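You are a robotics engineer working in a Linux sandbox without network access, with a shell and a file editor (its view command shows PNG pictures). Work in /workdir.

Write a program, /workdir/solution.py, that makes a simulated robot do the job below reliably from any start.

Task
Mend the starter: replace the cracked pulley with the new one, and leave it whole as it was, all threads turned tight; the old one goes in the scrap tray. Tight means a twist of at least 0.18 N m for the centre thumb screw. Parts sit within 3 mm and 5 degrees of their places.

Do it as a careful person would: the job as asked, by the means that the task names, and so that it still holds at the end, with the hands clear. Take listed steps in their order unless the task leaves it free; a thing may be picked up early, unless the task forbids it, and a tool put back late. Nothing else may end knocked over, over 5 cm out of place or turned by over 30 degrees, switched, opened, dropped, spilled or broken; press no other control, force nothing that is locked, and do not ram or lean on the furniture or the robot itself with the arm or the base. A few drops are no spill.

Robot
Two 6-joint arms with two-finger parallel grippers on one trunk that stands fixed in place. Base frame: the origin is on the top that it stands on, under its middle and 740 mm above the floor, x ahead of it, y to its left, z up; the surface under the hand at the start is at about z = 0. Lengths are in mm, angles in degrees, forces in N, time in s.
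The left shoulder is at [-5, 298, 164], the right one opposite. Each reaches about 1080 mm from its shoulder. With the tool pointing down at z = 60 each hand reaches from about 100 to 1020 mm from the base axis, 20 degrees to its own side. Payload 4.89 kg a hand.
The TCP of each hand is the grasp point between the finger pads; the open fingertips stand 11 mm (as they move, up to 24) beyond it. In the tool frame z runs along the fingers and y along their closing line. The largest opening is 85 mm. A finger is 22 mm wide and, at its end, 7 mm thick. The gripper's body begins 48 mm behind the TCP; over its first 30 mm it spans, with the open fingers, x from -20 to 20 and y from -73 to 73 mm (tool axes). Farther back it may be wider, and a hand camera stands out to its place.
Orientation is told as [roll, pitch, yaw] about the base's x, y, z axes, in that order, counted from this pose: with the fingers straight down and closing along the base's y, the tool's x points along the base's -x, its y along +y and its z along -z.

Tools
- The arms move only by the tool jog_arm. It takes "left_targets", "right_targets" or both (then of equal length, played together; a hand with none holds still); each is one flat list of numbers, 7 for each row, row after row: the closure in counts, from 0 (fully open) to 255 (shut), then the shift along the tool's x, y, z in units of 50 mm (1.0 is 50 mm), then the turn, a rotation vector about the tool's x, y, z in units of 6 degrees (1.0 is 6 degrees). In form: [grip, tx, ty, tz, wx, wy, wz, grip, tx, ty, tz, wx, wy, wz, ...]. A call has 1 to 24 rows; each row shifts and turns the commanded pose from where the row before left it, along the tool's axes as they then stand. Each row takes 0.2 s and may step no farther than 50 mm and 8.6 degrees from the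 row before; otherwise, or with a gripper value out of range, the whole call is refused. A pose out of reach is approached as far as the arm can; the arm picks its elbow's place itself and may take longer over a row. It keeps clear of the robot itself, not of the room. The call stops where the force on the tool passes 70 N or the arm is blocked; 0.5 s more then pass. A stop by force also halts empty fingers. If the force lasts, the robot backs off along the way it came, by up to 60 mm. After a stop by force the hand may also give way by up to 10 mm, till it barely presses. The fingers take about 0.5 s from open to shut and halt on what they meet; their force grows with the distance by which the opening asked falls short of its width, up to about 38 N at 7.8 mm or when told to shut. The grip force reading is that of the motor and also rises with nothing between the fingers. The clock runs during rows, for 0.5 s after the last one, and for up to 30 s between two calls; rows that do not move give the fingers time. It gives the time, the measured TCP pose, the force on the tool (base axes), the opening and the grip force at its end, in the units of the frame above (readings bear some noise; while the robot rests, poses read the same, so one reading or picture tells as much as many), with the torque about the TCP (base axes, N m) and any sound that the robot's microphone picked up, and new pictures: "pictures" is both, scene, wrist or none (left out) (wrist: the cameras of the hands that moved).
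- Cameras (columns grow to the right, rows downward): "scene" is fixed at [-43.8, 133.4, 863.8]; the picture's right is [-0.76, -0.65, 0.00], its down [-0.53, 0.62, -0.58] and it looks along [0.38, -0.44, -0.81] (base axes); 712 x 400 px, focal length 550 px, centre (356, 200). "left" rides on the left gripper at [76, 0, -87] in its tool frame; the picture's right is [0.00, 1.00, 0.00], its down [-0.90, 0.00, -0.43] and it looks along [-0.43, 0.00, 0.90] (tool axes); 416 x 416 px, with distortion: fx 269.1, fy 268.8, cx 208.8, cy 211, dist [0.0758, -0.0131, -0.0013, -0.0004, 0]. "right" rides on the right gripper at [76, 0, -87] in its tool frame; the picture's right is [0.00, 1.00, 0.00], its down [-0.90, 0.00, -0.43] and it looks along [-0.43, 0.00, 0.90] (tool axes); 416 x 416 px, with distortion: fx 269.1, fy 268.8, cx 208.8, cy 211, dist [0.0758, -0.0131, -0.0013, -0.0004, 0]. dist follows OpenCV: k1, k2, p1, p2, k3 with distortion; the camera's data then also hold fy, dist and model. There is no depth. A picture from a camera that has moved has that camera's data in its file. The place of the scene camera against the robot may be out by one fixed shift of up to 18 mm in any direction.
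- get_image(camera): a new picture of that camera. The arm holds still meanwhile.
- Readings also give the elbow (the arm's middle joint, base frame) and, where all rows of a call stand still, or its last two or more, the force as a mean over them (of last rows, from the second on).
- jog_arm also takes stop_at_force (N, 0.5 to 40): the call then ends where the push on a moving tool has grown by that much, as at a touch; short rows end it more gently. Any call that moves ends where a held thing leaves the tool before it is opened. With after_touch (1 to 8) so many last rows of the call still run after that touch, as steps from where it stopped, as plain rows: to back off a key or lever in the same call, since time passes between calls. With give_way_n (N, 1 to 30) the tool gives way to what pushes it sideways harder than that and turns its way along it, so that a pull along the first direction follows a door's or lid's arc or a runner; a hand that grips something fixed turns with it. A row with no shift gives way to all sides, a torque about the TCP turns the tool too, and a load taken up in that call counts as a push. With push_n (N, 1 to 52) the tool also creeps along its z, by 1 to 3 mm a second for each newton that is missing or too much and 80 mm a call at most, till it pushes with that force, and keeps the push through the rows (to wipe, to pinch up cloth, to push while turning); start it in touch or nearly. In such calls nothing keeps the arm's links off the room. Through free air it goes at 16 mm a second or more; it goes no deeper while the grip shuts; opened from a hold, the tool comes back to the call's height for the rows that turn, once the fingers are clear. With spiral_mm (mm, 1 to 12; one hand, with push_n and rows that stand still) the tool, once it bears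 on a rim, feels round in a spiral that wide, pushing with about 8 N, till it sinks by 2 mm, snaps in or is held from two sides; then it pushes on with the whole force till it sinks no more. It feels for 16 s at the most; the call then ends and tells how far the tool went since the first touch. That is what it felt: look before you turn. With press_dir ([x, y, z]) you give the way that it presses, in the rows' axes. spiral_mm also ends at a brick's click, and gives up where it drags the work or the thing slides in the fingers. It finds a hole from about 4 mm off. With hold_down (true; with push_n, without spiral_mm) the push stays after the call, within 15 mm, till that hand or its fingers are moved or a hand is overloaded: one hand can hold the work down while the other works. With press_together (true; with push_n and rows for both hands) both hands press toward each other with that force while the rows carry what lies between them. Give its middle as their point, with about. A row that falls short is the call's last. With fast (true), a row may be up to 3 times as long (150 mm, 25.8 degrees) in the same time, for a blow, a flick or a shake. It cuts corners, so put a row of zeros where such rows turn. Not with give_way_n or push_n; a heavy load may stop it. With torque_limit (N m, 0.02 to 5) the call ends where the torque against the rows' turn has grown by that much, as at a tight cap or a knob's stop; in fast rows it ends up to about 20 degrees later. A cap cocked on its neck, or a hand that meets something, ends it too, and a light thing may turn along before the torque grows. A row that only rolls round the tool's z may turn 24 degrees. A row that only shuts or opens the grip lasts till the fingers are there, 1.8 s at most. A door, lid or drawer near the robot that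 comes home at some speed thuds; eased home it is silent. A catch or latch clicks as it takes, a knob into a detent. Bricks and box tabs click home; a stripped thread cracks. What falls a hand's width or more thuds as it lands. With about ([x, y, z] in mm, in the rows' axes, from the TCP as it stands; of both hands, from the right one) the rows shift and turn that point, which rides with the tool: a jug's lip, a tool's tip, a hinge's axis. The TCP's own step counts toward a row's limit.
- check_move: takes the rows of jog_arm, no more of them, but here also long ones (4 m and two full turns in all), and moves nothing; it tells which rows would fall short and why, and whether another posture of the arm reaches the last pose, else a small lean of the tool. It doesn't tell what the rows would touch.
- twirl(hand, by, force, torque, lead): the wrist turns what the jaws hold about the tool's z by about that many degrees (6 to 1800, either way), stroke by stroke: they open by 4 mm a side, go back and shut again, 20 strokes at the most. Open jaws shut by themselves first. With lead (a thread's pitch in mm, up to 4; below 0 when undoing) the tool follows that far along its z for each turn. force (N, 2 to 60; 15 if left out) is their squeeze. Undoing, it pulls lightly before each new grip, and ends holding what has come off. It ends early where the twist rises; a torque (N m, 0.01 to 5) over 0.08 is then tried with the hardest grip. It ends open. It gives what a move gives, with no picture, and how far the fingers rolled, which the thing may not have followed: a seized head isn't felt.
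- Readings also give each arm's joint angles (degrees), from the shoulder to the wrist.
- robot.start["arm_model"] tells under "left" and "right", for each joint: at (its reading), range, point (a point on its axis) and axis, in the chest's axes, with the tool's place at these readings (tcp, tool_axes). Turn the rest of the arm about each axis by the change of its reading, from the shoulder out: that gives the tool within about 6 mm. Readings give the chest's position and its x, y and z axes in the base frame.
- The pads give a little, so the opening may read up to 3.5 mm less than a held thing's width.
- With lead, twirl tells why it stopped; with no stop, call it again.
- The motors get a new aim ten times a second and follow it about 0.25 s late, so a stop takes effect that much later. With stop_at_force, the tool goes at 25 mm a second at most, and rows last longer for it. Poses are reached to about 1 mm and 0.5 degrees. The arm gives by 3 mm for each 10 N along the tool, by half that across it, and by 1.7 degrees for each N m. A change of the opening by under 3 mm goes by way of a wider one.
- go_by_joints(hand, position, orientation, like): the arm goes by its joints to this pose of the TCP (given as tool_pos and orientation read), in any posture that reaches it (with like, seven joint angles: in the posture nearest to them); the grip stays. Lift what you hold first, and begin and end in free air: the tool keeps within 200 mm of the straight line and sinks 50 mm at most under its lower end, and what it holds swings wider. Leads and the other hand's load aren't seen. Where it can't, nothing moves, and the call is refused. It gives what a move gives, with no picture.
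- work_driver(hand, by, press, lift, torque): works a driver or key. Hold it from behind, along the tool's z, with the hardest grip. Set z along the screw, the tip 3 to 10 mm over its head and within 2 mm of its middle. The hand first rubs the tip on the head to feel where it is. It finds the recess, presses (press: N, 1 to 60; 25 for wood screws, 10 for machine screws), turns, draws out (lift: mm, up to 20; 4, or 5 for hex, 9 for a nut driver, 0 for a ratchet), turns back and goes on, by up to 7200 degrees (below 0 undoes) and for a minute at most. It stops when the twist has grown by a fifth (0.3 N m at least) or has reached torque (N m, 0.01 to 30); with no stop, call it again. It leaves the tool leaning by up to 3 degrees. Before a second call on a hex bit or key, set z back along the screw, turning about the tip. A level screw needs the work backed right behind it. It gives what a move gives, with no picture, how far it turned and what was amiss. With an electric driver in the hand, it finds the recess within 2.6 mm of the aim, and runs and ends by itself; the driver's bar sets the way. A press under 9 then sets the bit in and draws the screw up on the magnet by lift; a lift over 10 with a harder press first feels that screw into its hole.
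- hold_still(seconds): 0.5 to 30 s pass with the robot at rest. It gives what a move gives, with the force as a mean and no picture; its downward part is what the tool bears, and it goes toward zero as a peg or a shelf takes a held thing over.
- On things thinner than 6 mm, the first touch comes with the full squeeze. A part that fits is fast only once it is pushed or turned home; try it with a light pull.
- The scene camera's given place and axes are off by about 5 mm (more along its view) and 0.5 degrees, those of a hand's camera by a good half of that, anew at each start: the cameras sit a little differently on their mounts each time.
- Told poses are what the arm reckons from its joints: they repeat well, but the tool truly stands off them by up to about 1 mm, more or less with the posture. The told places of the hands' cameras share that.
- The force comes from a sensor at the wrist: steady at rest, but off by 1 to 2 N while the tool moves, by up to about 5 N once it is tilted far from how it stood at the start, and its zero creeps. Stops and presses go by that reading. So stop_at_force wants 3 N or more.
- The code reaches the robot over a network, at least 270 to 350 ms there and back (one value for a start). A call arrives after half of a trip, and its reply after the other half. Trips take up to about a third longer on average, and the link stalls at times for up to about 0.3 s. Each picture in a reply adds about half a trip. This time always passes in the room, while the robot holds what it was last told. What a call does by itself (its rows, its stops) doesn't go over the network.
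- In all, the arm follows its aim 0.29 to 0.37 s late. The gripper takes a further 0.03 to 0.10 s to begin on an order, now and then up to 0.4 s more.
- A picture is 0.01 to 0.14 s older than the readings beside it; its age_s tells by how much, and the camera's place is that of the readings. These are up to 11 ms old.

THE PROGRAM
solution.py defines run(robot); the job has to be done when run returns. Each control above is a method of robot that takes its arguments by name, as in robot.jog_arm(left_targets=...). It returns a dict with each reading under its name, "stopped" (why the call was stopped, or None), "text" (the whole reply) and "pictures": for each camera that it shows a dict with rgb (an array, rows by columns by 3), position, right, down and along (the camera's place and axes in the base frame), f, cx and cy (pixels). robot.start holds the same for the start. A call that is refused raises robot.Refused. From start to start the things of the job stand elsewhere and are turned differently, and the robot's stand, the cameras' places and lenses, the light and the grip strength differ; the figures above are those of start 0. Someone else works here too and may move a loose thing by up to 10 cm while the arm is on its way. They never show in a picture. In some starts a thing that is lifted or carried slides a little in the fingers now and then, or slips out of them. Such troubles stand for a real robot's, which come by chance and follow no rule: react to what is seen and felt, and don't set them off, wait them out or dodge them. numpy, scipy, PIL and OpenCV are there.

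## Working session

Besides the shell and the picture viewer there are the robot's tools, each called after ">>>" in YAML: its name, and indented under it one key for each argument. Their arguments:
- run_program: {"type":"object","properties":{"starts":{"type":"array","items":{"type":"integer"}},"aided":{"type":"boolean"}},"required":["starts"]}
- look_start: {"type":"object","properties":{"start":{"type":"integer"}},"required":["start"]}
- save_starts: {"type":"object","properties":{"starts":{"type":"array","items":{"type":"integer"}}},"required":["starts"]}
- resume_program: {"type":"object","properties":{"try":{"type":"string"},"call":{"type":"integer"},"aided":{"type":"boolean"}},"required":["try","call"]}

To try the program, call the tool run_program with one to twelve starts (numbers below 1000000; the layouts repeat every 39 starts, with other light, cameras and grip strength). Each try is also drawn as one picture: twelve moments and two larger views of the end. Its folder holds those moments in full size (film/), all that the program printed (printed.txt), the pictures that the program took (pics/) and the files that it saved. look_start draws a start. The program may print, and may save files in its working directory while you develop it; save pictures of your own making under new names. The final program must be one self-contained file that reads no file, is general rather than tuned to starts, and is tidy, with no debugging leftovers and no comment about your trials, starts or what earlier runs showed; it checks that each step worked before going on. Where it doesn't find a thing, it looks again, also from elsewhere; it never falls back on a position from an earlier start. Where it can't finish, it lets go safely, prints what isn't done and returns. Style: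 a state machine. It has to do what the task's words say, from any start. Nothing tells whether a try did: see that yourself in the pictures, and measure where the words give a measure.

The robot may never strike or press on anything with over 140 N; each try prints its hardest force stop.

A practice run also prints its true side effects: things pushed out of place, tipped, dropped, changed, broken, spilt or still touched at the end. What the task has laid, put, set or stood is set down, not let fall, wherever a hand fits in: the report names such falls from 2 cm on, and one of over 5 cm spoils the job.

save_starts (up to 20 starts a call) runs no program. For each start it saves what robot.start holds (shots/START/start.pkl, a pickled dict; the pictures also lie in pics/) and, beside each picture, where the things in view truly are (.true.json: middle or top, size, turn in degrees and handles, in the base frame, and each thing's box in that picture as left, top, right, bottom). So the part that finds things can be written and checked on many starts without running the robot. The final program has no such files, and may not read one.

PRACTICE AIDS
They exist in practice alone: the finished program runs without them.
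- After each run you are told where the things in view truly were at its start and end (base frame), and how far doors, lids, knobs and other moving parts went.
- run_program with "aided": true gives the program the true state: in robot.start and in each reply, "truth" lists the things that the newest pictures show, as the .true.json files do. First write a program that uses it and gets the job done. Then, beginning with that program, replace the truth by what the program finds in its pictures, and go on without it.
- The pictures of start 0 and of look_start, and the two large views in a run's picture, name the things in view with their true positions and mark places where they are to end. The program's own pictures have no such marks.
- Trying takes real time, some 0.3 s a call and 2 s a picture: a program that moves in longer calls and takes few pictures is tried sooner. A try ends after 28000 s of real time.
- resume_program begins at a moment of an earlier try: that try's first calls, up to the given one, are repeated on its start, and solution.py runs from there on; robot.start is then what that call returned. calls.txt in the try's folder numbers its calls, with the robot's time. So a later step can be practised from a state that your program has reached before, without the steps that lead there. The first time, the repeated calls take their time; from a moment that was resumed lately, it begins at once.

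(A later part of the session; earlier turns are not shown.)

```bash
cd /workdir && cat src/e_room.py src/f_tumble.py
```

```text
# ---------------------------------------------------------------- the workplace

class Thing:
    """A part and where it is: in the base frame, or against the thing or hand that bears it."""

    def __init__(self, part, offset=None, base=None):
        self.part, self.offset, self.base = part, offset, base
        self.fallen = False     # it may lie anywhere and any way up

    @property
    def frame(self):
        return self.offset if self.base is None else self.base.frame @ self.offset

    @property
    def position(self):
        return self.frame[:3, 3]

    @property
    def middle(self):
        return carried_by(self.frame, self.part.middle)

    @property
    def corners(self):
        return carried_by(self.frame, self.part.corners)

    @property
    def in_doubt(self):
        return self.fallen or isinstance(self.base, Thing) and self.base.in_doubt

    @property
    def in_hand(self):
        return isinstance(self.base, Arm) or isinstance(self.base, Thing) and self.base.in_hand

    def put(self, frame, base=None):
        self.offset, self.base = frame if base is None else np.linalg.inv(base.frame) @ frame, base

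    def distance(self, points):
        """About how far the nearest of some points is from the thing; below 0 if it is inside."""
        local = carried_by(np.linalg.inv(self.frame), points)
        return min(solid.distance(local).min() for solid in self.part.solids)


@dataclass
class Seat:
    """Where a thing is to go."""
    base: Thing         # None for the bare bench
    offset: np.ndarray
    period: float       # the turn after which it fits again; 0 if any way round will do
    entry: float = 0.0  # how far above its seat it may first touch
    play: float = 2.5   # how far from it it may end
    bears: bool = True  # whether the thing is known by the base's pose from then on

    @property
    def frame(self):
        return self.offset if self.base is None else self.base.frame @ self.offset

    def turns(self):
        return np.arange(0, 360, self.period or 15)

    def holds(self, thing):
        if thing.in_hand or thing.in_doubt:
            return False
        change = change_between(self.frame, thing.frame)
        return np.linalg.norm(change[:3]) < self.play and (not self.period or abs(wrapped(change[5], self.period)) < 3.5)


def distances(mask):
    """For each cell of a map, how far it is to the nearest one outside a mask."""
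    return cv2.distanceTransform(mask.astype(np.uint8), cv2.DIST_L2, 5) * Room.CELL


class Room:
    """A map of where the bench is bare and of how high anything unknown may stand on it."""
    CELL, TALL = 5.0, 285.0

    def __init__(self):
        self.grid = level_grid((250, -250), 600, self.CELL)
        self.bare = np.zeros(self.grid.shape[:2], bool)
        self.height = np.full(self.grid.shape[:2], self.TALL, np.float32)

    def cell(self, points):
        index = np.round((np.asarray(points)[..., :2] - self.grid[0, 0]) / self.CELL).astype(int).clip(0, len(self.grid) - 1)
        return index[..., 0], index[..., 1]

    def within(self, centre, radius):
        return np.linalg.norm(self.grid - centre[:2], axis=2) < radius

    def under(self, thing, margin=0.0):
        return self.within(thing.middle, np.linalg.norm((thing.corners - thing.middle)[:, :2], axis=1).max() + margin)

    def add(self, view, things):
        """A line of sight that ends on the bench, the mat or a known thing runs through free air."""
        self.bare |= view.plan('bench', self.grid, 0)[0] > 0.5
        blocked = ((view.hue('bench') < 0.3) & (view.hue('dark') < 0.3)).astype(np.uint8)
        for thing in things:
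            if thing.position[2] == 0:
                self.bare |= self.under(thing, 10)
            rim = np.array([(thing.part.radius + 8) * heading(a) + [0, 0, z] for a in range(0, 360, 20) for z in (0, thing.part.corners[:, 2].max())])
            cv2.fillConvexPoly(blocked, cv2.convexHull(view.project(rim + thing.position).astype(np.int32)), 0)
        for operation, size in ((cv2.MORPH_OPEN, 4), (cv2.MORPH_CLOSE, 21), (cv2.MORPH_OPEN, 21)):
            blocked = cv2.morphologyEx(blocked, operation, cv2.getStructuringElement(cv2.MORPH_ELLIPSE, (size, size)))
        for z in np.arange(0, self.TALL, 25):
            points = np.dstack([self.grid, np.full(self.height.shape, z)])
            free = view.sees(points) & (view.sample(view.project(points), blocked) == 0)
            self.height[free] = np.minimum(self.height[free], z)

    def heights(self, things=()):
        """The height map with known things on it, all grown by a margin."""
        heights = self.height.copy()
        for thing in things:
            near = self.under(thing)
            heights[near] = np.maximum(heights[near], thing.corners[:, 2].max())
        return cv2.dilate(heights, cv2.getStructuringElement(cv2.MORPH_ELLIPSE, (5, 5)))

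    def lowest(self, heights, arm, stances):
        """For each stance, the least TCP height at which the hand and its load clear the map."""
        finger, tip = arm.width / 2 + 8, -fingertip_depth(arm.width)
        outline = [(x, s * y, z) for s in (1, -1) for x, y, z in
                   ((11, finger, tip), (-11, finger, tip), (20, 73, 35), (-20, 73, 35), (-100, 22, 62), (55, 25, 125), (55, 50, 260))]
        if arm.load is not None:
            outline += [*carried_by(arm.load.offset, arm.load.part.corners[::2])]
        points = np.array([carried_by(frame_of(st * [1, 1, 0, 1, 1, 1]), outline) for st in stances])
        return (heights[self.cell(points)] - points[..., 2]).max(axis=1)


# ---------------------------------------------------------------- things that have fallen

LEAN_RANGE = (-35, 67)      # of the hand near the bench: camera down, camera up
FOUND = 0.35                # the least match at which a thing counts as found


def hand_points(grip):
    """Points on the hand's surface, with the fingers anywhere between open and all but shut on a grip."""
    tip, outer, across = -fingertip_depth(grip.width), grip.opening / 2 + 7, np.linspace(-11, 11, 5)
    half = [*product(across, np.linspace(grip.width / 2 + 2, outer, 4), (tip, tip + 6)),
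            *((x, outer + 0.8 * (z - 6), tip + z) for x in across for z in (10, 14, 18, 23, 28)),
            *product((-20, 20), range(0, 74, 18), (35, 78)), *product((-100, -75), (0, 22), [62]),
            *((x, y, z) for z in range(90, 300, 25) for x, y in ((52, 0), (36, 36), (-36, 36)))]
    return np.vstack([half, np.multiply(half, (1, -1, 1))])


def fallen_grips(thing):
    """Yield the ways to grip a thing as it lies, across a level line: cost, grip, the hand's frame, its lean afterward.

    Leaning the hand about that line turns the thing toward the upright, by a quarter turn at a time.
    """
    part, axis = thing.part, thing.frame[:3, 2]
    needed = min(tilt_of(thing.frame), 62 if part is PAWL else 90)
    flat = part is not PAWL and abs(axis[2]) > 0.999
    turns = product(range(0, 360, 30 if flat else 90), (0, -14, 14) if part is PAWL else (0,))
    for (turn, skew), (rank, solid) in product(turns, enumerate(part.solids)):
        rights, level = flat or turn % 180 > 0, pose(yaw=hinge_of(part, thing.frame) + turn + skew)
        corners = carried_by(np.linalg.inv(level) @ thing.frame, solid.corners if rights else part.corners)
        ends = [corners[side * corners[:, 1] > (side * corners[:, 1]).max() - 2] for side in (1, -1)]
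        middle, width = (middle_of(ends[0]) + middle_of(ends[1])) / 2, np.ptp(corners[:, 1])
        middle[1], cost = middle_of(corners)[1], abs(skew) / 4 + rank
        if not 9 < width < 70 or rank and not rights:
            continue
        grip = Grip(carried_by(np.linalg.inv(thing.frame) @ level, middle), 0, (), width, 1.1 * width + 7, width - 7)
        tilt = wrapped(direction_of((axis[2], axis @ level[:3, 0])) + 1) - 1
        for lean, aside, depth in product(range(-30, 46, 15), (0, -7, 7), (6, 4.4, 3.4, 2.4)):
            hand = nudged(nudged(level, [*middle, 0, lean, 0]), [aside, 0, fingertip_depth(width) - depth, 0, 0, 0])
            after = np.clip(lean - rights * np.clip(tilt, -90, 90), *LEAN_RANGE)
            yield cost + max(0, needed - abs(after - lean)) / 8 + abs(lean) / 15 + abs(aside) / 5 + (6 - depth) / 2, grip, hand, after


class Salvage(Handling):
    """Finding a thing that has fallen, and bringing it upright onto the bare bench."""

    def crowding(self, hand, grip, floor, things):
        """How far the hand, with a margin, would reach below a floor or into some things."""
        points = carried_by(hand, hand_points(grip))
        near = [thing for thing in things if gap(thing.position, hand[:3, 3]) < 350]
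        return max(0.0, 1.5 - min([points[:, 2].min() - floor, *(thing.distance(points) for thing in near)]))

    def clears_tall_things(self, arm, st):
        return math.hypot(*st[3:5]) < 20 or self.room.lowest(self.room.heights(), arm, [st])[0] < st[2] + 60

    def leads(self, arm, thing, others):
        """Yield points where a fallen thing may lie: first round about where it fell, then anywhere."""
        centre, low = thing.middle, self.room.heights() < 30
        if thing.corners[:, 2].min() < 15:
            yield centre
        for half, pictures in ((170, islice(self.look_down_on(arm, centre, 200, -30), 4)), (450, self.look_about(arm))):
            views, grid = list(pictures), level_grid(centre, half, 4.0)
            fits = [tumbled([view for view in views if view.sees(point)], thing.part, point, others)
                    for point in blobs(views, thing.part, grid, low[self.room.cell(grid)], others)]
            for fit in sorted(fits, key=lambda fit: -fit.quality)[:3]:
                if fit.quality > 0.6 * FOUND:
                    yield carried_by(fit.frame, thing.part.middle)

    def locate(self, arm, thing):
        """Find where and how a fallen thing lies, from slanting pictures all round it.  Returns these."""
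        others = [(other.part, other.frame) for other in self.standing() if not other.in_doubt]
        arm.open_to(FULL_OPENING, later=True)
        for point in self.leads(arm, thing, others):
            views = list(islice(self.look_down_on(arm, point, 75 + point[2], -70), 4))
            if len(views) > 1:
                rough = tumbled(views, thing.part, point, others)
                exact = at_rest(views, thing.part, rough.frame, point, others)
                if rough.quality > FOUND or exact.quality > 0.55:
                    thing.put(exact.frame if exact.quality > FOUND else rough.frame)
                    return views
        raise Trouble(f'the {thing.part.name} is not to be found')

    def lies_ready(self, thing, views):
        """Whether a located thing stands upright and free on the bench.  If so, its exact pose is taken over."""
        upright = abs(thing.middle[2] - thing.part.middle[2]) < 8 and tilt_of(thing.frame) < 35
        if not upright or self.room_for(thing)[self.room.cell(thing.middle)] < thing.part.radius + 6:
            return False
        fits = [fit for view in views for fit in discover(view, thing.part, thing.middle, 12, 0)
                if fit.quality > 0.7 and fit.cover > 0.3 and gap(carried_by(fit.frame, thing.part.middle), thing.middle) < 4]
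        if fits:
            self.accept(thing, max(fits, key=lambda fit: fit.quality), 0)
        return bool(fits)

    def pick_fallen(self, arm, thing, failed):
        """Take up a located thing, from another side than at the stances that have failed.  Returns the lean that rights it."""
        things = [thing, *(other for other in self.standing() if not other.in_doubt)]
        floor, heights, options = thing.corners[:, 2].min() - 1, self.room.heights(), []
        for cost, grip, hand, after in fallen_grips(thing):
            cost += 10 * self.crowding(hand, grip, floor, things)
            options += [(cost + abs(st[5] - arm.at[5]) / 200 + sum(8 for other in failed if np.linalg.norm(other - st) < 25), grip, st, after)
                        for st in arm.ways(hand) if arm.may_stand(st, self.other(arm))]
        options = sorted(options, key=lambda option: option[0])[:300]
        for _, grip, st, after in sorted(options, key=lambda option: option[0] + self.awkwardness(arm, option[2], heights))[:40]:
            if self.clears_tall_things(arm, st) and self.can_work_at(arm, st):
                arm.open_to(grip.opening, later=True)
                self.travel(arm, raised(st, HOVER))
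                failed.append(st)
                self.pick(arm, thing, st, grip)
                failed.clear()
                return after
        raise OutOfReach(f'the {thing.part.name} is out of reach')

    def set_down_leaning(self, arm, wanted):
        """Set the held thing on a clear spot of the bench, with the hand leaning as nearly as wanted as there is room for."""
        thing = arm.load
        seat = self.bench_seat(thing, thing.position, [arm])
        others = [other for other in self.standing() if not other.in_doubt]
        for lean in np.linspace(wanted, arm.aim[4], 1 + int(abs(wanted - arm.aim[4]) / 7)):
            hand = frame_of(np.array([0, 0, 0, 0, lean, 0]))
            corners = carried_by(hand @ thing.offset, thing.part.corners)
            foot = pose([*middle_of(corners)[:2], min(corners[:, 2].min(), carried_by(hand, hand_points(arm.grip))[:, 2].min())])
            for _, _, st in self.placings(arm, seat, np.linalg.inv(hand) @ foot, arm.at[5], self.room.heights()):
                if not self.crowding(frame_of(st), arm.grip, -2, others) and self.clears_tall_things(arm, st) and self.can_work_at(arm, st):
                    self.travel(arm, raised(st, LOW_THINGS + 10))
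                    self.lower(arm, st, seat)
                    self.let_go(arm, thing.frame)
                    return
        raise Trouble(f'there is no way to set the {thing.part.name} down')
```

```bash
cd /workdir && cat src/f_skills.py
```

```text
# ---------------------------------------------------------------- finding, picking and placing

HIGH = 330.0        # a TCP height that clears everything on the bench
LOW_THINGS = 38.0   # what is no higher may be missing from the map
HOVER = 45.0        # over a grip, to look at the thing
PARKING = {'left': (-20, 450), 'right': (-150, 520)}        # bearing and distance from the arm's foot
LOOKOUTS = {'left': [((280, 60), -90), ((280, -120), -90), ((280, -300), -90), ((470, -260), -90),
                     ((200, -150), -150), ((420, -420), -90), ((450, -50), 0), ((250, 100), -170)],
            'right': [((200, -740), 30), ((340, -600), 60), ((380, -400), 90), ((300, -190), 130), ((480, -650), 90), ((470, -200), 130)]}


def grip_frame(thing, turn, lean):
    """The hand's frame for a grip: turned against the thing, and leaning about its closing line.

    The more it leans, the nearer to the pads' low corners it holds the thing, so that these go no deeper.
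    """
    grip = thing.part.grip
    sine, cosine = abs(math.sin(math.radians(lean))), math.cos(math.radians(lean))
    aside = np.clip(11 - (grip.depth - 2 * cosine) / max(sine, 1e-6), 0, 9)
    height = (grip.depth - (11 - aside) * sine) / cosine
    return nudged(nudged(nudged(thing.frame, [*grip.point, 0, 0, turn]), [0, 0, 0, 0, lean, 0]),
                  [-math.copysign(aside, lean), 0, fingertip_depth(grip.width) - height, 0, 0, 0])


class Handling:
    """What both arms can do with the things on the bench."""

    def __init__(self, robot):
        self.left, self.right = Arm(robot, 'left'), Arm(robot, 'right')
        self.room = Room()
        self.things = []

    def other(self, arm):
        return self.right if arm is self.left else self.left

    def standing(self):
        return [thing for thing in self.things if not thing.in_hand]

    # ---- getting about

    def detours(self, arm, start, goal):
        """Ways from one stance to another, as the stances between: straight, by a place to turn, or round the arm's foot."""
        ways = [[], [stance(start[:3], goal[5])], [stance(goal[:3], start[5])]]
        middle = (start[:3] + goal[:3]) / 2
        for away in (90, 170):
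            aside = middle + away * heading(self.other(arm).bearing(middle))
            ways.append([stance(aside, start[5]), stance(aside, goal[5])])
        first, sweep = arm.bearing(start), arm.bearing(goal) - arm.bearing(start)
        near, far = gap(start, arm.base), gap(goal, arm.base)
        for radius in ((near + far) / 2, 265, 300) if abs(sweep) > 30 else ():
            ways.append([stance(arm.base + np.interp(t, (0, 0.25, 0.75, 1), (near, radius, radius, far)) * heading(first + t * sweep),
                                start[5] + t * (goal[5] - start[5])) for t in np.linspace(0, 1, math.ceil(abs(sweep) / 20) + 1)[1:-1]])
        return ways

    def route(self, arm, goal, then=()):
        """The lowest clear path to a stance from which the stances `then` are in reach too, or None."""
        start, other = arm.aim, self.other(arm)
        if not all(arm.may_stand(st, other) for st in (goal, *then)):
            return None
        heights = self.room.heights(self.standing()).clip(LOW_THINGS)
        options = []
        for between in self.detours(arm, start, goal):
            way = np.array([start, *between, goal])
            run = np.cumsum([0, *(np.linalg.norm(np.diff(way[:, :2], axis=0), axis=1) + np.linalg.norm(np.diff(way[:, 3:], axis=0), axis=1) + 1e-3)])
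            marks = np.union1d(run, np.arange(0, run[-1], 15))
            passed = np.column_stack([np.interp(marks, run, column) for column in way.T])
            clear = maximum_filter1d(self.room.lowest(heights, arm, passed) + 10, 3)
            clear[[0, -1]] = np.maximum(clear[[0, -1]], (start[2], goal[2]))
            for floor in (clear, np.maximum(clear, HIGH))[:1 + (clear.min() < HIGH)]:
                corners = taut_line(marks, floor)
                passed[:, 2] = np.interp(marks, marks[corners], floor[corners])
                options.append((run[-1] + 4 * floor.max(), passed.copy(), np.union1d(corners, np.searchsorted(marks, run))))
        paths = ([*passed[corners], goal] for _, passed, corners in sorted(options, key=lambda option: option[0])
                 if all(arm.may_stand(st, other) for st in passed[1:]))
        for path in islice(paths, 8):
            reached = arm.reaches([*path, *then])
            if reached == len(path) + len(then):
                return path
            if reached >= len(path) or reached == len(path) - 1 and path[-2][2] > goal[2]:
                break
        return None

    def travel(self, arm, goal):
        path = self.route(arm, goal)
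        if path is None or not arm.follow(path):
            raise Trouble(f'the {arm.side} arm does not get to {np.round(goal[:3])}')

    def park(self, arm):
        bearing, distance = PARKING[arm.side]
        self.travel(arm, stance([*(arm.base + distance * heading(bearing))[:2], HIGH], arm.at[5] + bearing - arm.bearing(arm.at)))

    def can_work_at(self, arm, st):
        """Whether a stance is in reach from above, with some room for corrections."""
        inward = heading(self.other(arm).bearing(st) if arm is self.left else arm.bearing(st))
        nearer = st + [*(-3 * inward[:2]), -3, 0, 0, 0]
        return self.route(arm, raised(st, HOVER), [st, turned(nearer, 3), turned(nearer, -3)]) is not None

    def awkwardness(self, arm, st, heights):
        """A cost for working at a stance: the hand near something tall, or its camera toward the other arm."""
        other = self.other(arm)
        crowding = max(0.0, 1 - (gap(st, other.base) - 130) / 130)
        return (0.03 * min(100.0, max(0.0, self.room.lowest(heights, arm, [st])[0] - st[2] - 30))
                + 3 * crowding * (1 + math.cos(math.radians(st[5] - other.bearing(st)))))

    # ---- looking

    def recognise(self, arm, view, thing):
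        """Correct a thing's pose from a picture.  Returns whether the picture shows it."""
        part, freedom = thing.part, ON_A_SURFACE if arm.calibrated else AT_ANY_HEIGHT
        if thing.base is not None:
            if not self.recognise(arm, view, thing.base):
                return False
            if part is PAWL:
                fits = [match(view, part, thing.frame, 2, 8, freedom)]
            else:
                fits = [refine([view], part, thing.frame, (0.5, 0.5, 0.2, 0, 0, 1.5))]
                if not part.period or fits[0].quality < 0.6:
                    return fits[0].quality > 0.55 or view.shows_colour(part, thing.frame)
        else:
            fits = [match(view, part, thing.frame, 8, 12, freedom)]
            if fits[0].quality < 0.72:
                fits = [fit for fit in discover(view, part, thing.position, 170, thing.position[2], freedom)
                        if fit.quality > 0.75 and fit.cover > 0.3] + fits
        if fits[0].quality < 0.6 or fits[0].cover < 0.15:
            return False
        self.accept(thing, fits[0], thing.position[2])
        return True

    @staticmethod
    def accept(thing, fit, z):
        """Take over a fit, keeping the known height and, of the turns that look alike, the one nearest to the last."""
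        yaw = yaw_of(fit.frame)
        if thing.offset is not None:
            yaw = yaw_of(thing.frame) + (wrapped(yaw - yaw_of(thing.frame), thing.part.period) if thing.part.period else 0)
        thing.put(pose([*fit.frame[:2, 3], z], yaw), thing.base)

    def look_from(self, arm, position, yaw):
        """A picture with the hand upright at a place, or None if that is out of reach."""
        for st in sorted(arm.ways(pose(position, yaw)), key=lambda st: abs(st[5] - arm.at[5])):
            path = self.route(arm, st)
            if path is not None and arm.follow(path):
                return arm.look()
        return None

    def look_down_on(self, arm, point, height, back):
        """Yield pictures of a point from above, each from another side, and from higher up where something tall is near."""
        stances = [stance([*(point + back * heading(yaw))[:2], height], yaw) for yaw in arm.at[5] + np.array([0, -80, 80, 160, -160, -40, 40])]
        rises = (self.room.lowest(self.room.heights(), arm, stances) - height - 20).clip(0)
        for rise, st in sorted(zip(rises, stances), key=lambda pair: pair[0]):
            if view := self.look_from(arm, raised(st, rise)[:3], st[5]):
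                yield view

    def look_about(self, arm):
        """Yield pictures of the bench from high up."""
        for point, yaw in LOOKOUTS[arm.side]:
            if view := self.look_from(arm, [*point, HIGH], yaw):
                yield view

    @staticmethod
    def sighting(views, part, z):
        """The best fit of a part anywhere in these pictures, or None."""
        fits = [fit for view in views for fit in discover(view, part, (250, -250), 520, z, AT_ANY_HEIGHT)
                if fit.quality > 0.75 and fit.cover > 0.22]
        return max(fits, default=None, key=lambda fit: sum(other.quality ** 4 * other.cover for other in fits
                                                           if gap(other.frame[:3, 3], fit.frame[:3, 3]) < 15))

    def scan(self, arm, wanted):
        """Look about until each wanted thing is seen, at the height given with it, and map the bench on the way."""
        views, missing = [], dict(wanted)
        for view in self.look_about(arm):
            views.append(view)
            if len(views) >= 4:
                for thing, z in list(missing.items()):
                    if fit := self.sighting(views, thing.part, z):
                        self.accept(thing, fit, missing.pop(thing))
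                if not missing:
                    break
        if missing:
            raise Trouble('not to be seen: ' + ', '.join(thing.part.name for thing in missing))
        self.things += [thing for thing in wanted if thing not in self.things]
        for view in views:
            self.room.add(view, self.things)

    def find(self, arm, thing):
        """Look for a thing that is not where it was thought to be: first round about there, then everywhere."""
        for height, back in ((150, 60), (270, 40)):
            for view in islice(self.look_down_on(arm, thing.position, height, back), 2):
                if self.recognise(arm, view, thing):
                    return
        if thing.base is not None:
            was = thing.position
            self.find(arm, thing.base)
            if gap(was, thing.position) > 15:
                return
        else:
            for view in self.look_about(arm):
                if fit := self.sighting([view], thing.part, thing.position[2]):
                    self.accept(thing, fit, thing.position[2])
                    return
        thing.fallen = thing.part.grip is not None
        raise Trouble(f'the {thing.part.name} is not to be seen')

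    def calibrate(self, arm, thing):
        """Find how the camera truly sits on the hand, from pictures of one thing with the wrist turned all ways."""
        arm.open_to(FULL_OPENING, later=True)
        views, frames, places = [], [], [(0, 105), (55, 135), (25, 200)]
        wrists = sorted((-130, -65, 0, 65, 130), reverse=arm.wrist_at(arm.at) > 0)
        for index, wrist in enumerate(wrists):
            yaw = arm.wrist_sense * (wrist - arm.wrist_at(stance(thing.position, 0)))
            for back, z in places[index % 2:] + places[:index % 2]:
                if view := self.look_from(arm, [*(thing.position + back * heading(yaw))[:2], z], yaw):
                    if not self.recognise(arm, view, thing):
                        self.find(arm, thing)
                        raise Trouble(f'the {thing.part.name} was not where it had been')
                    views.append(view)
                    frames.append(refine([view], thing.part, thing.frame, AT_ANY_HEIGHT, reaches=(8, 5, 3, 2)).frame)
                    break
        fit = refine(views, thing.part, thing.frame, (30, 30, 0.01, 0, 0, 30), mount_freedom=(2, 2, 4, 0.2, 0.2, 0.2), seeds=frames)
        if len(views) < 3 or fit.quality < 0.7:
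            raise Trouble(f'the pictures of the {thing.part.name} do not agree')
        arm.mount, arm.calibrated = fit.mount, True
        self.accept(thing, fit, thing.position[2])

    @staticmethod
    def check_load(arm, view):
        """Measure how the held thing sits in the fingers; it may have slid down in them."""
        thing = arm.load
        axes = nudged(arm.frame, [0, 0, 5 - fingertip_depth(arm.width), 0, 0, 0])
        fits = [(refine([view], thing.part, pose((0, 0, -slid)) @ thing.frame, (0.7, 0.4, 0.7, 0, 0.5, 2), axes, reaches=(3, 2, 2)), slid)
                for slid in np.arange(0, 14, 1.5)]
        fit, _ = max(fits, key=lambda pair: pair[0].quality - 0.015 * pair[1])
        if fit.quality > 0.4:
            thing.put(fit.frame, arm)
        return fit.quality

    # ---- picking and placing

    def placings(self, arm, seat, in_hand, from_yaw, heights):
        """(cost, turn on the seat, stance) for each way to set a thing on a seat, the cheapest first."""
        options = []
        for turn in seat.turns():
            for st in arm.ways(nudged(seat.frame, [0, 0, 0, 0, 0, turn]) @ np.linalg.inv(in_hand)):
                if arm.may_stand(st, self.other(arm)):
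                    options.append((abs(st[5] - from_yaw) / 100 + self.awkwardness(arm, st, heights), turn, st))
        return sorted(options, key=lambda option: option[0])

    def choose_grip(self, arm, thing, seat, grips):
        """The best of some grips (turn, lean) and its stance, if possible such that the thing can be set on its seat too."""
        heights, options, placings = self.room.heights(), [], {}
        for turn, lean in grips:
            hand = grip_frame(thing, turn, lean)
            for st in (st for st in arm.ways(hand) if arm.may_stand(st, self.other(arm))):
                cost = abs(st[5] - arm.at[5]) / 100 + self.awkwardness(arm, st, heights) + abs(lean) / 4
                ends = []
                if seat is not None:
                    kind = (lean, st[5]) if seat.period else lean
                    if kind not in placings:
                        placings[kind] = self.placings(arm, seat, np.linalg.inv(hand) @ thing.frame, st[5], heights)
                    ends = placings[kind]
                    cost += ends[0][0] if ends else 50
                options.append((cost, turn, lean, st, ends))
        fallback, hopeless = None, []
        for _, turn, lean, st, ends in sorted(options, key=lambda option: option[0]):
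            if (fallback is None or ends and not any(ends is known for known in hopeless)) and self.can_work_at(arm, st):
                if seat is None or any(self.can_work_at(arm, end) for _, _, end in ends[:8]):
                    return turn, lean, st
                fallback = fallback or (turn, lean, st)
                hopeless.append(ends)
        if fallback is None:
            raise OutOfReach(f'the {thing.part.name} is out of reach')
        return fallback

    def hover_over(self, arm, thing, seat=None, grips=None):
        """Bring the open hand over a thing and see it there.  Returns the stance in which to grip it."""
        arm.open_to(thing.part.grip.opening, later=True)
        for _ in range(4):
            turn, lean, planned = self.choose_grip(arm, thing, seat, grips or product(thing.part.grip.turns, (0, -12, 12)))
            self.travel(arm, raised(planned, HOVER))
            if not self.recognise(arm, arm.look(), thing):
                self.find(arm, thing)
                continue
            st = stance_of(grip_frame(thing, turn, lean), planned[5])
            if gap(st, planned) < 8 and abs(st[5] - planned[5]) < 8:
                return st
        raise Trouble(f'the {thing.part.name} does not stay where it was seen')

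    @staticmethod
    def descend(arm, st):
        """Lower the open hand round a thing."""
        arm.move(raised(st, 30))
        if not arm.move(st, step=5, stop_at_force=7) and arm.at[2] > st[2] + 4:
            arm.move(raised(arm.aim, HOVER))
            raise Trouble('the fingers met something on their way down')

    @staticmethod
    def take_hold(arm, thing, grip):
        """Note a thing as held, centred between the fingers."""
        offset = np.linalg.inv(arm.frame) @ thing.frame
        offset[1, 3] -= carried_by(offset, grip.point)[1]
        thing.offset, thing.base, arm.load, arm.grip = offset, arm, thing, grip

    def pick(self, arm, thing, st, grip):
        """Grip a thing at a stance and lift it a little."""
        self.descend(arm, st)
        arm.open_to(grip.squeeze, later=True)
        arm.rest()
        if abs(arm.width - grip.width) > 0.5 * (grip.width - grip.squeeze):
            arm.open_to(grip.opening, later=True)
            arm.move(raised(arm.aim, HOVER))
            raise Trouble(f'the fingers did not close on the {thing.part.name}')
        frame, base = thing.frame, thing.base
        self.take_hold(arm, thing, grip)
        if not arm.move(raised(arm.aim, 12), step=4, stop_at_force=10):
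            arm.move(st, step=4, stop_at_force=15)
            self.let_go(arm, frame, base)
            raise Trouble(f'the {thing.part.name} does not come free')

    @staticmethod
    def lower(arm, st, seat):
        """Feel the held thing down to a stance.  Returns whether it has got there."""
        if not arm.move(np.array([*st[:2], arm.aim[2], *st[3:]]), raised(st, seat.entry + 4), step=5, stop_at_force=7):
            return False
        free = arm.force[2]
        for depth in (2, 4.5, 7):
            if not arm.move(raised(st, -depth), step=1.3, stop_at_force=4) or arm.force[2] - free > 1.5:
                break
        for radius in (0, 0.8, 1.5) if seat.entry else ():
            if arm.at[2] - st[2] < 2:
                break
            here = np.array([*st[:2], arm.aim[2], *st[3:]])
            twist = 2 * radius if seat.period else 0
            circle = [here + [*(radius * heading(a))[:2], 0, 0, 0, twist * math.sin(math.radians(2 * a))] for a in range(0, 450, 45)]
            arm.play(sum(arm.rows([here, *circle, here], 3, 4), []) + [arm.row()] * 6, here,
                     push_n=5, press_dir=[float(value) for value in -TOOL_AXES @ arm.frame[2, :3]])
            arm.aim[2] = arm.at[2] - 5 * GIVE
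        return abs(arm.at[2] - st[2]) < (2 if seat.entry else 6)

    @staticmethod
    def let_go(arm, frame, base=None):
        thing, arm.load = arm.load, None
        thing.put(frame, base)
        arm.ease()
        arm.open_to(arm.grip.opening, later=True)
        arm.move(raised(arm.aim, HOVER))

    def place(self, arm, seat):
        """Set the held thing on a seat.  Returns whether that has worked; if not, the thing is still held."""
        thing = arm.load
        for _ in range(5):
            options = self.placings(arm, seat, thing.offset, arm.at[5], self.room.heights())
            turn, planned = next(((turn, st) for _, turn, st in options if self.can_work_at(arm, st)), (None, None))
            if planned is None:
                return False
            hover = max(seat.entry + 12, LOW_THINGS + 10 - seat.frame[2, 3])
            self.travel(arm, raised(planned, hover))
            view = arm.look()
            self.check_load(arm, view)
            if seat.base is not None and not self.recognise(arm, view, seat.base):
                self.find(arm, seat.base)
                continue
            frame = nudged(seat.frame, [0, 0, 0, 0, 0, turn])
            st = stance_of(frame @ np.linalg.inv(thing.offset), planned[5])
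            if gap(st, planned) > 8 or abs(st[5] - planned[5]) > 8:
                continue
            if self.lower(arm, st, seat):
                self.let_go(arm, frame, seat.base if seat.bears else None)
                return True
            arm.move(raised(st, hover), step=10)
            if seat.base is None:
                self.room.bare &= ~self.room.within(frame[:3, 3], thing.part.radius + 30)
                return False
        return False

    def room_for(self, thing):
        """A map of how far it is to anything but the bare bench and this thing."""
        bare = self.room.bare.copy()
        for other in self.standing():
            if other is not thing and not other.in_doubt and other.base is not thing:
                bare &= ~self.room.under(other, 5)
        return distances(bare)

    def bench_seat(self, thing, near, arms):
        """A bare spot of the bench near a point, clear of everything, where all these arms can work."""
        room, from_tall = self.room_for(thing), distances(self.room.height < 120)
        cost = np.linalg.norm(self.room.grid - near[:2], axis=2) + 2 * (150 - from_tall).clip(0) + 3 * (thing.part.radius + 35 - room).clip(0)
        for arm in (self.left, self.right):
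            cost += 3 * ((310 if arm in arms else 240) - np.linalg.norm(self.room.grid - arm.base[:2], axis=2)).clip(0)
        cost += 3 * (200 - np.linalg.norm(self.room.grid, axis=2)).clip(0)
        cost[room < thing.part.radius + 15] = np.inf
        for _ in range(8):
            spot = self.room.grid[np.unravel_index(cost.argmin(), cost.shape)]
            if np.isfinite(cost.min()) and self.can_work_at(arms[0], stance([*spot, 25], arms[0].bearing(spot))):
                return Seat(None, pose([*spot, 0]), 0, play=10)
            cost[self.room.within(spot, 50)] = np.inf
        raise Trouble(f'there is no room on the bench for the {thing.part.name}')

    def resting_place(self, arm, thing):
        """Where a thing can be set down for a while."""
        return self.bench_seat(thing, thing.position, [arm])

    def transfer(self, arm, thing, seat):
        """Take a thing to its seat and see that it is there.  If it won't go there, set it down to be gripped anew."""
        if not seat.holds(thing):
            if arm.load is not thing:
                self.pick(arm, thing, self.hover_over(arm, thing, seat), thing.part.grip)
            if not self.place(arm, seat):
                self.place(arm, self.resting_place(arm, thing))
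                raise Trouble(f'the {thing.part.name} does not go into its place from this grip')
        if not self.recognise(arm, arm.look(), thing):
            self.find(arm, thing)
        if not seat.holds(thing):
            raise Trouble(f'the {thing.part.name} does not sit right')
```

```bash
cd /workdir && cat src/g_job.py src/z_dev.py src/y_*.py
```

```text
# ---------------------------------------------------------------- the job

class Repair(Salvage):
    """The job as a state machine.  Each state returns the next one, and may be entered again after trouble."""
    TRIES = 6                       # for each state
    REGRIPS = 8                     # for each fall
    PUSH, HARD_PUSH = 7.0, 13.0     # on the screw while turning it, so that the loose housing stays put
    TIGHT, TIGHT_AIM = 0.2, 0.235

    def __init__(self, robot):
        super().__init__(robot)
        self.housing, self.new, self.stand, self.tray = Thing(HOUSING), Thing(NEW_PULLEY), Thing(STAND), Thing(TRAY)
        self.old = Thing(OLD_PULLEY, pose((0, 0, PULLEY_SEAT)), self.housing)
        self.plate = Thing(PLATE, pose((0, 0, PLATE_SEAT)), self.housing)
        self.screw = Thing(SCREW, pose((0, 0, SCREW_HOME)), self.housing)
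        self.pawls = [Thing(PAWL, pin, self.old) for pin in PINS]
        self.pulley_seat = Seat(self.housing, pose((0, 0, PULLEY_SEAT)), 180, 33)
        self.pawl_seats = [Seat(self.new, pin, 360, 10) for pin in PINS]
        self.plate_seat = Seat(self.housing, pose((0, 0, PLATE_SEAT)), 0, 5)
        self.thread_seat = Seat(self.housing, pose((0, 0, THREAD_START)), 0, 6)
        self.stand_seat = Seat(self.stand, pose((0, 0, 8)), 0, 12, play=4, bears=False)
        self.tray_seat = Seat(self.tray, pose((0, 0, 4)), 0, play=20)
        self.wound = 0.0        # how far the screw has been turned in the present direction
        self.tightened = False
        self.interrupted, self.regrips, self.failed_grips = None, 0, []     # after a fall

    def run(self):
        state, troubles = self.park_right_arm, Counter()
        while state is not None:
            try:
                state = state()
            except Trouble as trouble:
                print(f'{state.__name__}: {trouble}')
                troubles[state] += 1
                if self.fallen_thing() and self.interrupted is None:
                    self.interrupted, self.regrips = state, 0
                if troubles[state] == self.TRIES:
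                    state = self.give_up
                elif self.interrupted:
                    state = self.find_fallen

    def give_up(self):
        """Set down what is held, lift the hands clear and tell what is left to do."""
        for arm in (self.left, self.right):
            with suppress(Trouble):
                if arm.load is not None:
                    self.place(arm, self.resting_place(arm, arm.load))
            with suppress(Trouble):
                if arm.load is not None:
                    arm.move(raised(arm.aim, -arm.load.position[2] - 3), step=4, stop_at_force=5)
                    self.let_go(arm, arm.load.frame)
                arm.ease()
                arm.open_to(max(arm.opening, min(FULL_OPENING, arm.width + 10)), later=True)
                arm.move(raised(arm.aim, max(0.0, 150 - arm.aim[2])))
        done = {'fitting the new pulley': self.new.base is self.housing,
                'fitting the pawls': all(pawl.base is self.new for pawl in self.pawls),
                'closing the starter and tightening its screw': self.tightened,
                'putting the old pulley in the scrap tray': self.old.base is self.tray}
        print('Not done: ' + '; '.join(step for step in done if not done[step]))

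    def resting_place(self, arm, thing):
        return self.stand_seat if thing is self.screw else super().resting_place(arm, thing)

    # ---- after a fall

    def fallen_thing(self):
        return next((thing for thing in self.things if thing.fallen), None)

    def working_arm(self):
        return self.right if self.tightened else self.left

    def find_fallen(self):
        arm, thing = self.working_arm(), self.fallen_thing()
        if arm.load is not None:
            self.set_down_leaning(arm, arm.aim[4])
        views = self.locate(arm, thing)
        if thing is self.screw and tilt_of(thing.frame) < 20 and np.linalg.norm(thing.position - self.thread_seat.frame[:3, 3]) < 6:
            thing.put(self.thread_seat.frame, self.housing)
        elif not self.lies_ready(thing, views):
            return self.right_fallen
        thing.fallen = False
        return self.find_fallen if self.fallen_thing() else self.resume

    def right_fallen(self):
        arm, thing = self.working_arm(), self.fallen_thing()
        self.regrips += 1
        if self.regrips > self.REGRIPS:
            print(f'the {thing.part.name} does not come to stand upright')
            return self.give_up
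        self.set_down_leaning(arm, self.pick_fallen(arm, thing, self.failed_grips))
        return self.find_fallen

    def resume(self):
        """Go on with the job, looking again at what the falling thing may have knocked off its place."""
        state, self.interrupted = self.interrupted, None
        if self.screw.base is self.housing:
            return self.undo_screw if state == self.stow_screw else state
        return {self.fit_plate: self.fit_pawls, self.start_screw: self.fit_plate}.get(state, state)

    # ---- getting ready

    def park_right_arm(self):
        self.park(self.right)
        return self.survey

    def survey(self):
        self.scan(self.left, {self.housing: MAT_TOP, self.new: 0, self.stand: 0})
        self.things += [self.old, self.plate, self.screw, *self.pawls]
        return self.calibrate_left

    def calibrate_left(self):
        self.calibrate(self.left, self.housing)
        return self.undo_screw

    # ---- turning the screw

    def straddle_screw(self):
        """Bring the open fingers round the screw's head.  Returns that stance and the yaws between which it can turn."""
        arm = self.left
        roomy = [(turn, 0) for turn in ANY_WAY for st in arm.ways(grip_frame(self.screw, turn, 0))
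                 if all(arm.may_stand(turned(st, angle), self.right) for angle in (-50, -25, 0, 25, 50))]
        st = self.hover_over(arm, self.screw, grips=roomy or [(turn, 0) for turn in ANY_WAY])
        st = stance([*self.screw.position[:2], grip_frame(self.screw, 0, 0)[2, 3] + THREAD_START - self.screw.offset[2, 3]], st[5])
        self.descend(arm, st)
        limits = []
        for sense in (-1, 1):
            sweep = [s for s in (turned(st, sense * a) for a in range(12, 290, 12)) if abs(arm.wrist_at(s)) < WRIST_RANGE]
            limits.append(st[5] + sense * max(0, 12 * arm.reaches(sweep) - 4))
        if limits[1] - limits[0] < 50:
            self.leave_screw(st)
            raise Trouble('there is no room to turn the screw')
        return st, limits[0], limits[1]

    def leave_screw(self, st):
        arm = self.left
        arm.ease()
        arm.open_to(SCREW.grip.opening, later=True)
        arm.roll(st[5] - arm.aim[5], later=True)
        arm.move(raised(st, HOVER))

    def grip_screw(self, st, yaw, squeeze):
        """Let go of the screw's head, turn the wrist to a yaw and grip the head anew."""
        arm = self.left
        if arm.opening < SCREW.grip.width:
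            arm.ease()
            arm.open_to(SCREW.grip.opening, later=True)
        arm.roll(yaw - arm.aim[5], later=True)
        arm.move(stance(st[:3], yaw), later=True)
        arm.open_to(squeeze)
        if abs(arm.width - SCREW.grip.width) > 2.5:
            self.leave_screw(st)
            raise Trouble('the fingers did not close on the screw')

    def turn_screw(self, angle, push=PUSH, **options):
        """Turn the gripped screw (above 0 undoes), pushing on it.  Returns whether the turn ran to its end."""
        yaw = self.left.at[5]
        whole = self.left.roll(angle, before=2, push_n=push, **options)
        turn = self.left.at[5] - yaw
        if not whole and 'torque_limit' not in options:
            self.leave_screw(self.left.at)
            raise Trouble('the hand is blocked while it turns the screw')
        self.wound += abs(turn)
        self.screw.offset[2, 3] = np.clip(self.screw.offset[2, 3] + THREAD_PITCH * turn / 360, SCREW_HOME, THREAD_START)
        return whole

    def run_screw_in(self, st, first, last):
        """Turn the screw in, briskly at first, until it begins to bear."""
        arm = self.left
        while self.wound < FULL_TRAVEL + 1200:
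            self.grip_screw(st, first, SCREW.grip.squeeze)
            brisk = min(first - last, FULL_TRAVEL - 330 - self.wound)
            if brisk > 10 and not self.turn_screw(-brisk, torque_limit=0.12):
                return
            if arm.aim[5] > last + 10 and not self.turn_screw(last - arm.aim[5], row_angle=7, torque_limit=0.09):
                return
        self.leave_screw(st)
        raise Trouble('the screw does not get tight')

    def pull_screw_tight(self, st, first, last):
        """Turn the screw on by small steps with the hardest grip.  Returns the greatest twist that it took."""
        arm = self.left
        self.grip_screw(st, first, 0)
        zero, twists = arm.twist, [0.0]
        while arm.aim[5] > last + 5 and max(twists) < self.TIGHT_AIM and sum(twist > 0.15 for twist in twists) < 6:
            self.turn_screw(-5, self.HARD_PUSH, after=4)
            twists.append(arm.twist - np.clip(zero, -0.01, 0.04))
            if len(twists) > 6 and max(twists) < 0.07:
                break
        return max(twists)

    # ---- taking the starter apart

    def undo_screw(self):
        arm = self.left
        st, first, last = self.straddle_screw()
        enough = max(FULL_TRAVEL + 300, self.wound + 100)
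        for _ in range(3):
            while self.wound < enough:
                self.grip_screw(st, first, 0 if self.wound == 0 else SCREW.grip.squeeze)
                if self.wound == 0:
                    self.turn_screw(40, self.HARD_PUSH, row_angle=8)
                self.turn_screw(min(last - arm.aim[5], enough - self.wound + 10))
            arm.ease()
            arm.rest()
            self.take_hold(arm, self.screw, SCREW.grip)
            self.screw.offset[:2, 3] = 0
            arm.move(raised(arm.aim, 3), step=1.5, later=True)
            arm.rest()
            if -arm.force[2] < 1.6:
                arm.move(raised(arm.aim, 12), step=4)
                return self.stow_screw
            arm.move(raised(arm.aim, -3), step=1.5)
            arm.load, self.screw.base, self.screw.offset = None, self.housing, pose((0, 0, THREAD_START))
            enough += 360
        self.leave_screw(st)
        raise Trouble('the screw does not come out of its thread')

    def stow_screw(self):
        self.transfer(self.left, self.screw, self.stand_seat)
        return self.remove_plate

    def remove_plate(self):
        """The plate waits beyond the screw stand, out of the pulleys' way."""
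        if self.plate.base is not None:
            beyond = self.stand.position + 90 * heading(direction_of(self.stand.position - self.new.position))
            self.transfer(self.left, self.plate, self.bench_seat(self.plate, beyond, [self.left]))
        return self.read_pulley

    def read_pulley(self):
        """The lugs look alike every third of a turn; the pawls on the old pulley tell which way the shaft's wings lie."""
        for view in self.look_down_on(self.left, self.housing.position, 120, 55):
            if self.recognise(self.left, view, self.housing):
                scores = {}
                for turn in (0, 120, 240):
                    pulley = nudged(self.housing.frame, [0, 0, PULLEY_SEAT, 0, 0, turn])
                    scores[turn] = min(match(view, PAWL, pulley @ pin, 2, 10).quality for pin in PINS)
                turn = max(scores, key=scores.get)
                if scores[turn] > 0.6:
                    self.housing.put(nudged(self.housing.frame, [0, 0, 0, 0, 0, turn]))
                    return self.remove_pulley
        raise Trouble('the pawls on the old pulley are not to be seen')

    def remove_pulley(self):
        self.transfer(self.left, self.old, self.bench_seat(self.old, self.housing.position, [self.left, self.right]))
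        return self.fit_pulley

    # ---- putting it together

    def fit_pulley(self):
        self.transfer(self.left, self.new, self.pulley_seat)
        return self.fit_pawls

    def fit_pawls(self):
        for pawl, seat in zip(self.pawls, self.pawl_seats):
            self.transfer(self.left, pawl, seat)
        return self.fit_plate

    def fit_plate(self):
        self.transfer(self.left, self.plate, self.plate_seat)
        return self.start_screw

    def start_screw(self):
        self.transfer(self.left, self.screw, self.thread_seat)
        self.wound = 0.0
        return self.tighten_screw

    def tighten_screw(self):
        st, last, first = self.straddle_screw()
        twist = 0.0
        while twist < 0.07:
            self.run_screw_in(st, first, last)
            twist = self.pull_screw_tight(st, first, last)
        self.leave_screw(st)
        if twist < self.TIGHT:
            raise Trouble(f'the screw took a twist of only {twist:.2f} N m')
        self.tightened = True
        self.recognise(self.left, self.left.look(), self.screw)
        return self.park_left_arm

    # ---- clearing up

    def park_left_arm(self):
        self.park(self.left)
        return self.find_tray

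    def find_tray(self):
        self.scan(self.right, {self.tray: 0})
        return self.calibrate_right

    def calibrate_right(self):
        self.calibrate(self.right, self.old)
        return self.scrap_pulley

    def scrap_pulley(self):
        self.transfer(self.right, self.old, self.tray_seat)
        self.right.move(raised(self.right.aim, 100))
        print('The starter is mended, and the old pulley is in the scrap tray.')
        return None


def run(robot):
    Repair(robot).run()


# ================= development wrapper (not part of the final program) =================
import faulthandler, pickle, time, traceback
np.set_printoptions(suppress=True, linewidth=200, precision=1)
_L = open('log.txt', 'w')
_S = dict(t=0, n=0, truth=None, job=None)
def _log(*a):
    print('%6.1f' % _S['t'], *a, file=_L, flush=True); faulthandler.dump_traceback_later(600, exit=True, file=_L)
class _Robot:
    def __init__(s, r): s.r = r; s.start = r.start; s.Refused = r.Refused
    def check_move(s, **k):
        x = s.r.check_move(**k); _S['checks'] = _S.get('checks', 0) + 1
        if 'short' in x['text']: _log('      chk', x['text'][:130])
        return x
    def jog_arm(s, **k):
        x = s.r.jog_arm(**k); _S['t'] = x['t']; h = 'left' if 'left_targets' in k else 'right'
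        o = {a: b for a, b in k.items() if not a.endswith('targets') and a != 'pictures'}
        extra = ' | '.join(t for t in x['text'].split('\n') if not t.startswith(('left_', 'right_', 'chest', 't:', 'left joints', 'right joints')))
        _log('    jog', h[0], len(k[h + '_targets']) // 7, o or '', x[h + '_tool_pos'], x[h + '_orientation'], 'F', x[h + '_contact_force'], 'Mz', x[h + '_moment'][2], 'w', x[h + '_width'], x[h + '_gripper_force'], extra[:200])
        return x
    def get_image(s, **k):
        x = s.r.get_image(**k); _S['pic'] = x['pictures'][k['camera']]; _S['truth'] = x.get('truth'); return x
_NAMES = {'housing': 'recoil starter housing', 'pawl': 'starter pawl', 'thumb screw': 'centre thumb screw'}
_MID = {'housing': (0, -10, 0), 'pawl': (7, -1.45, 0)}
def _versus(thing):
    T = [t for t in _S['truth'] or [] if t['name'] == _NAMES.get(thing.part.name, thing.part.name)]
    if not T: return ''
    c = carried_by(thing.frame, _MID.get(thing.part.name, (0, 0, 0))); t = min(T, key=lambda t: gap(t['centre'], c))
    if thing.part is HOUSING: c = carried_by(pose(thing.position, t['yaw']), (0, -10, 0))
    return 'ERR %s z%.1f yaw %.1f tilt %s' % (c[:2] - t['centre'][:2], thing.position[2] - t['foot_top_z'][0], wrapped(yaw_of(thing.frame) - t['yaw'], thing.part.period) if thing.part.period else 0, t['tilt'])
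def _wrap(cls, name, after):
    f = getattr(cls, name); static = isinstance(cls.__dict__[name], staticmethod)
    def g(*a, **k):
        r = f(*a, **k); after(r, *([None] if static else []), *a, **k); return r
    g.__name__ = name; setattr(cls, name, staticmethod(g) if static else g)
def _looked(view, arm):
    _S['n'] += 1; job = _S['job']
    pickle.dump(dict(pic=_S['pic'], truth=_S['truth'], bench=arm.bench, mount=arm.mount, hand=view.hand, width=view.width, held=None if arm.load is None else (arm.load.part.name, arm.load.frame),
                     things=[(t.part.name, t.frame) for t in job.things if t.offset is not None and not t.in_doubt]), open('v%03d.pkl' % _S['n'], 'wb'))
    _log('  look', _S['n'], arm.side, arm.at)
_wrap(Arm, 'look', _looked)
_refine = refine
def refine(*a, **k):
    r = _refine(*a, **k); _S['fit'] = r; _S.setdefault('fits', []).append('%.2f/%.2f' % (r.quality, r.cover)); return r
def _fits():
    f = _S.pop('fits', []); return ' '.join(f[-5:])
_wrap(Handling, 'recognise', lambda r, s, arm, view, th: _log('  rec', th.part.name, r, _fits(), th.position, '%.1f' % yaw_of(th.frame), _versus(th)))
_wrap(Handling, 'check_load', lambda r, s, arm, view: _log('  load', arm.load.part.name, _fits() and '%.2f' % r, arm.load.offset[:3, 3], 'yaw %.1f tilt %.1f' % (yaw_of(arm.load.offset), tilt_of(arm.load.offset)), _versus(arm.load)))
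_wrap(Handling, 'take_hold', lambda r, s, arm, th, g: _log('  hold', th.part.name, th.offset[:3, 3], 'yaw %.1f' % yaw_of(th.offset)))
_wrap(Handling, 'calibrate', lambda r, s, arm, th: _log('  cal', np.round(arm.mount, 2).tolist(), _fits(), _versus(th)))
_wrap(Handling, 'lower', lambda r, s, arm, st, seat: _log('  lower', r, 'over %.1f' % (arm.at[2] - st[2]), 'miss', (arm.at - st)))
_wrap(Handling, 'bench_seat', lambda r, s, th, *a: _log('  spot', th.part.name, r.offset[:3, 3]))
_wrap(Repair, 'turn_screw', lambda r, s, a, *b, **k: a == -5 and _S.setdefault('tw', []).append(s.left.twist))
_wrap(Repair, 'pull_screw_tight', lambda r, s, *a: _log('  twists %.2f' % r, _S.pop('tw', []), 'wound %.0f' % s.wound))
_wrap(Handling, 'choose_grip', lambda r, s, arm, th, seat, g: _log('  NOTE' if r[1] else '  grip', th.part.name, 'turn', r[0], 'lean', r[1], r[2]))
_wrap(Repair, 'straddle_screw', lambda r, s: _log('  straddle', r))
for _n in [n for n, f in vars(Repair).items() if callable(f) and f.__code__.co_argcount == 1 and n not in ('run', 'straddle_screw', 'leave_screw', 'fallen_thing', 'working_arm') and not n.startswith('_')]:
    def _mk(f, n):
        def g(s):
            if n == _S.get('stop'): _log('  NOTE reached', n); return None
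            _log('STATE', n); _S['state'] = n; t0 = time.process_time()
            try: return f(s)
            except Trouble as e:
                _log('TROUBLE', n, e); raise
            finally:
                _log('  end', n, 'cpu %.1f' % (time.process_time() - t0))
                if n in ('survey', 'find_tray'): pickle.dump((s.room.bare, s.room.height), open('room.pkl', 'wb'))
        g.__name__ = n; return g
    setattr(Repair, _n, _mk(getattr(Repair, _n), _n))
_BOX = {'pawl': (7, -1.45, 5), 'thumb screw': (0, 0, 15.5), 'friction plate': (0, 0, 7), 'new pulley': (0, 0, 16), 'cracked pulley': (0, 0, 16)}
_tumbled = tumbled
def tumbled(views, part, near, others):
    fit = _tumbled(views, part, near, others); c = carried_by(fit.frame, _BOX[part.name])
    T = [t for t in _S.get('seen', []) if t['name'] == _NAMES.get(part.name, part.name)]
    t = min(T, key=lambda t: gap(t['centre'], c)) if T else None
    _log('  TUMBLE', part.name.replace(' ', '_'), _S['n'] - len(views) + 1, _S['n'], *np.round(near), 'q%.2f' % fit.quality, c, 'tilt %.0f' % tilt_of(fit.frame), t and 'ERR %s' % (c - t['centre']), t and {k: t[k] for k in ('centre', 'tilt')})
    return fit
def _seen(view, arm):
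    _S['hist'] = (_S.get('hist', []) + [_S['truth'] or []])[-3:]; _S['seen'] = sum(_S['hist'], [])
_wrap(Arm, 'look', _seen)
_at_rest = at_rest
def at_rest(views, part, *a):
    fit = _at_rest(views, part, *a); c = carried_by(fit.frame, _BOX[part.name]); _S.pop('fits', 0)
    T = [t for t in _S.get('seen', []) if t['name'] == _NAMES.get(part.name, part.name)]
    t = min(T, key=lambda t: gap(t['centre'], c)) if T else None
    if part.rests: _log('  NOTE rest q%.2f' % fit.quality, 'tilt %.0f' % tilt_of(fit.frame), t and 'ERR %s T%s' % (c - t['centre'], t['tilt']))
    return fit
_wrap(Salvage, 'lies_ready', lambda r, s, th, v: _log('  NOTE ready', r, 'tilt %.0f' % tilt_of(th.frame), _fits()))
_wrap(Salvage, 'pick_fallen', lambda r, s, arm, th, f: _log('  NOTE picked w %.1f/%.1f' % (arm.width, arm.grip.width), 'lean %.0f -> %.0f' % (arm.aim[4], r), 'in hand', carried_by(th.offset, arm.grip.point) + [0, 0, fingertip_depth(arm.grip.width)]))
_wrap(Salvage, 'set_down_leaning', lambda r, s, arm, w: _log('  NOTE set down', arm.at))
_init = Repair.__init__
def _init2(s, robot): _init(s, robot); _S['job'] = s
Repair.__init__ = _init2
_run = run
def run(robot):
    try: _run(_Robot(robot))
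    except Exception:
        _log(traceback.format_exc()); print(traceback.format_exc()[-600:])
    faulthandler.cancel_dump_traceback_later()


# ---- dev: let go of the load somewhere along a route
import random
_rng = random.Random()
_follow = Arm.follow
_CHANCE = {'thumb screw': .55, 'friction plate': .45, 'pawl': .55, 'new pulley': .5, 'cracked pulley': .4}
_TIMES = 1
def _follow2(arm, path):
    job = _S['job']
    if arm.load is None or arm.load.fallen or _S.setdefault('rolled', {}).get(id(arm.load), []).count(_S.get('state')) >= _TIMES: return _follow(arm, path)
    _S['rolled'].setdefault(id(arm.load), []).append(_S.get('state'))
    if _rng.random() > _CHANCE.get(arm.load.part.name, 0): return _follow(arm, path)
    u = min(1, max(0, _rng.uniform(-0.1, 1.0)))
    way = np.array([arm.aim, *path]); run = np.cumsum([0, *np.linalg.norm(np.diff(way[:, :3], axis=0), axis=1) + 1e-3])
    at = lambda d: np.array([np.interp(d, run, c) for c in way.T])
    d = run[1] * 0.7 + u * (run[-1] - run[1] * 0.7)
    _log('  NOTE induced drop of', arm.load.part.name, 'u %.2f' % u, at(d))
    thing, arm.load, start = arm.load, None, arm.at
    for st in [*way[1:][run[1:] < d], at(d)]: arm.move(st, later=True)
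    arm.waiting.append(arm.row())
    arm.opening = arm.grip.opening
    end = min(run[-1], d + _rng.uniform(30, 140))
    arm.waiting += [arm.row()]; arm.move(*way[(run > d) & (run < end)], at(end), step=30, later=True); arm.rest()
    arm.load = thing; arm.lose_load(start)
Arm.follow = _follow2
_CHANCE = {'pawl': 1}; _TIMES = 1; _S['stop'] = 'fit_plate'
_CHANCE = {'thumb screw': 1}; _TIMES = 2; _S['stop'] = 'remove_plate'
```

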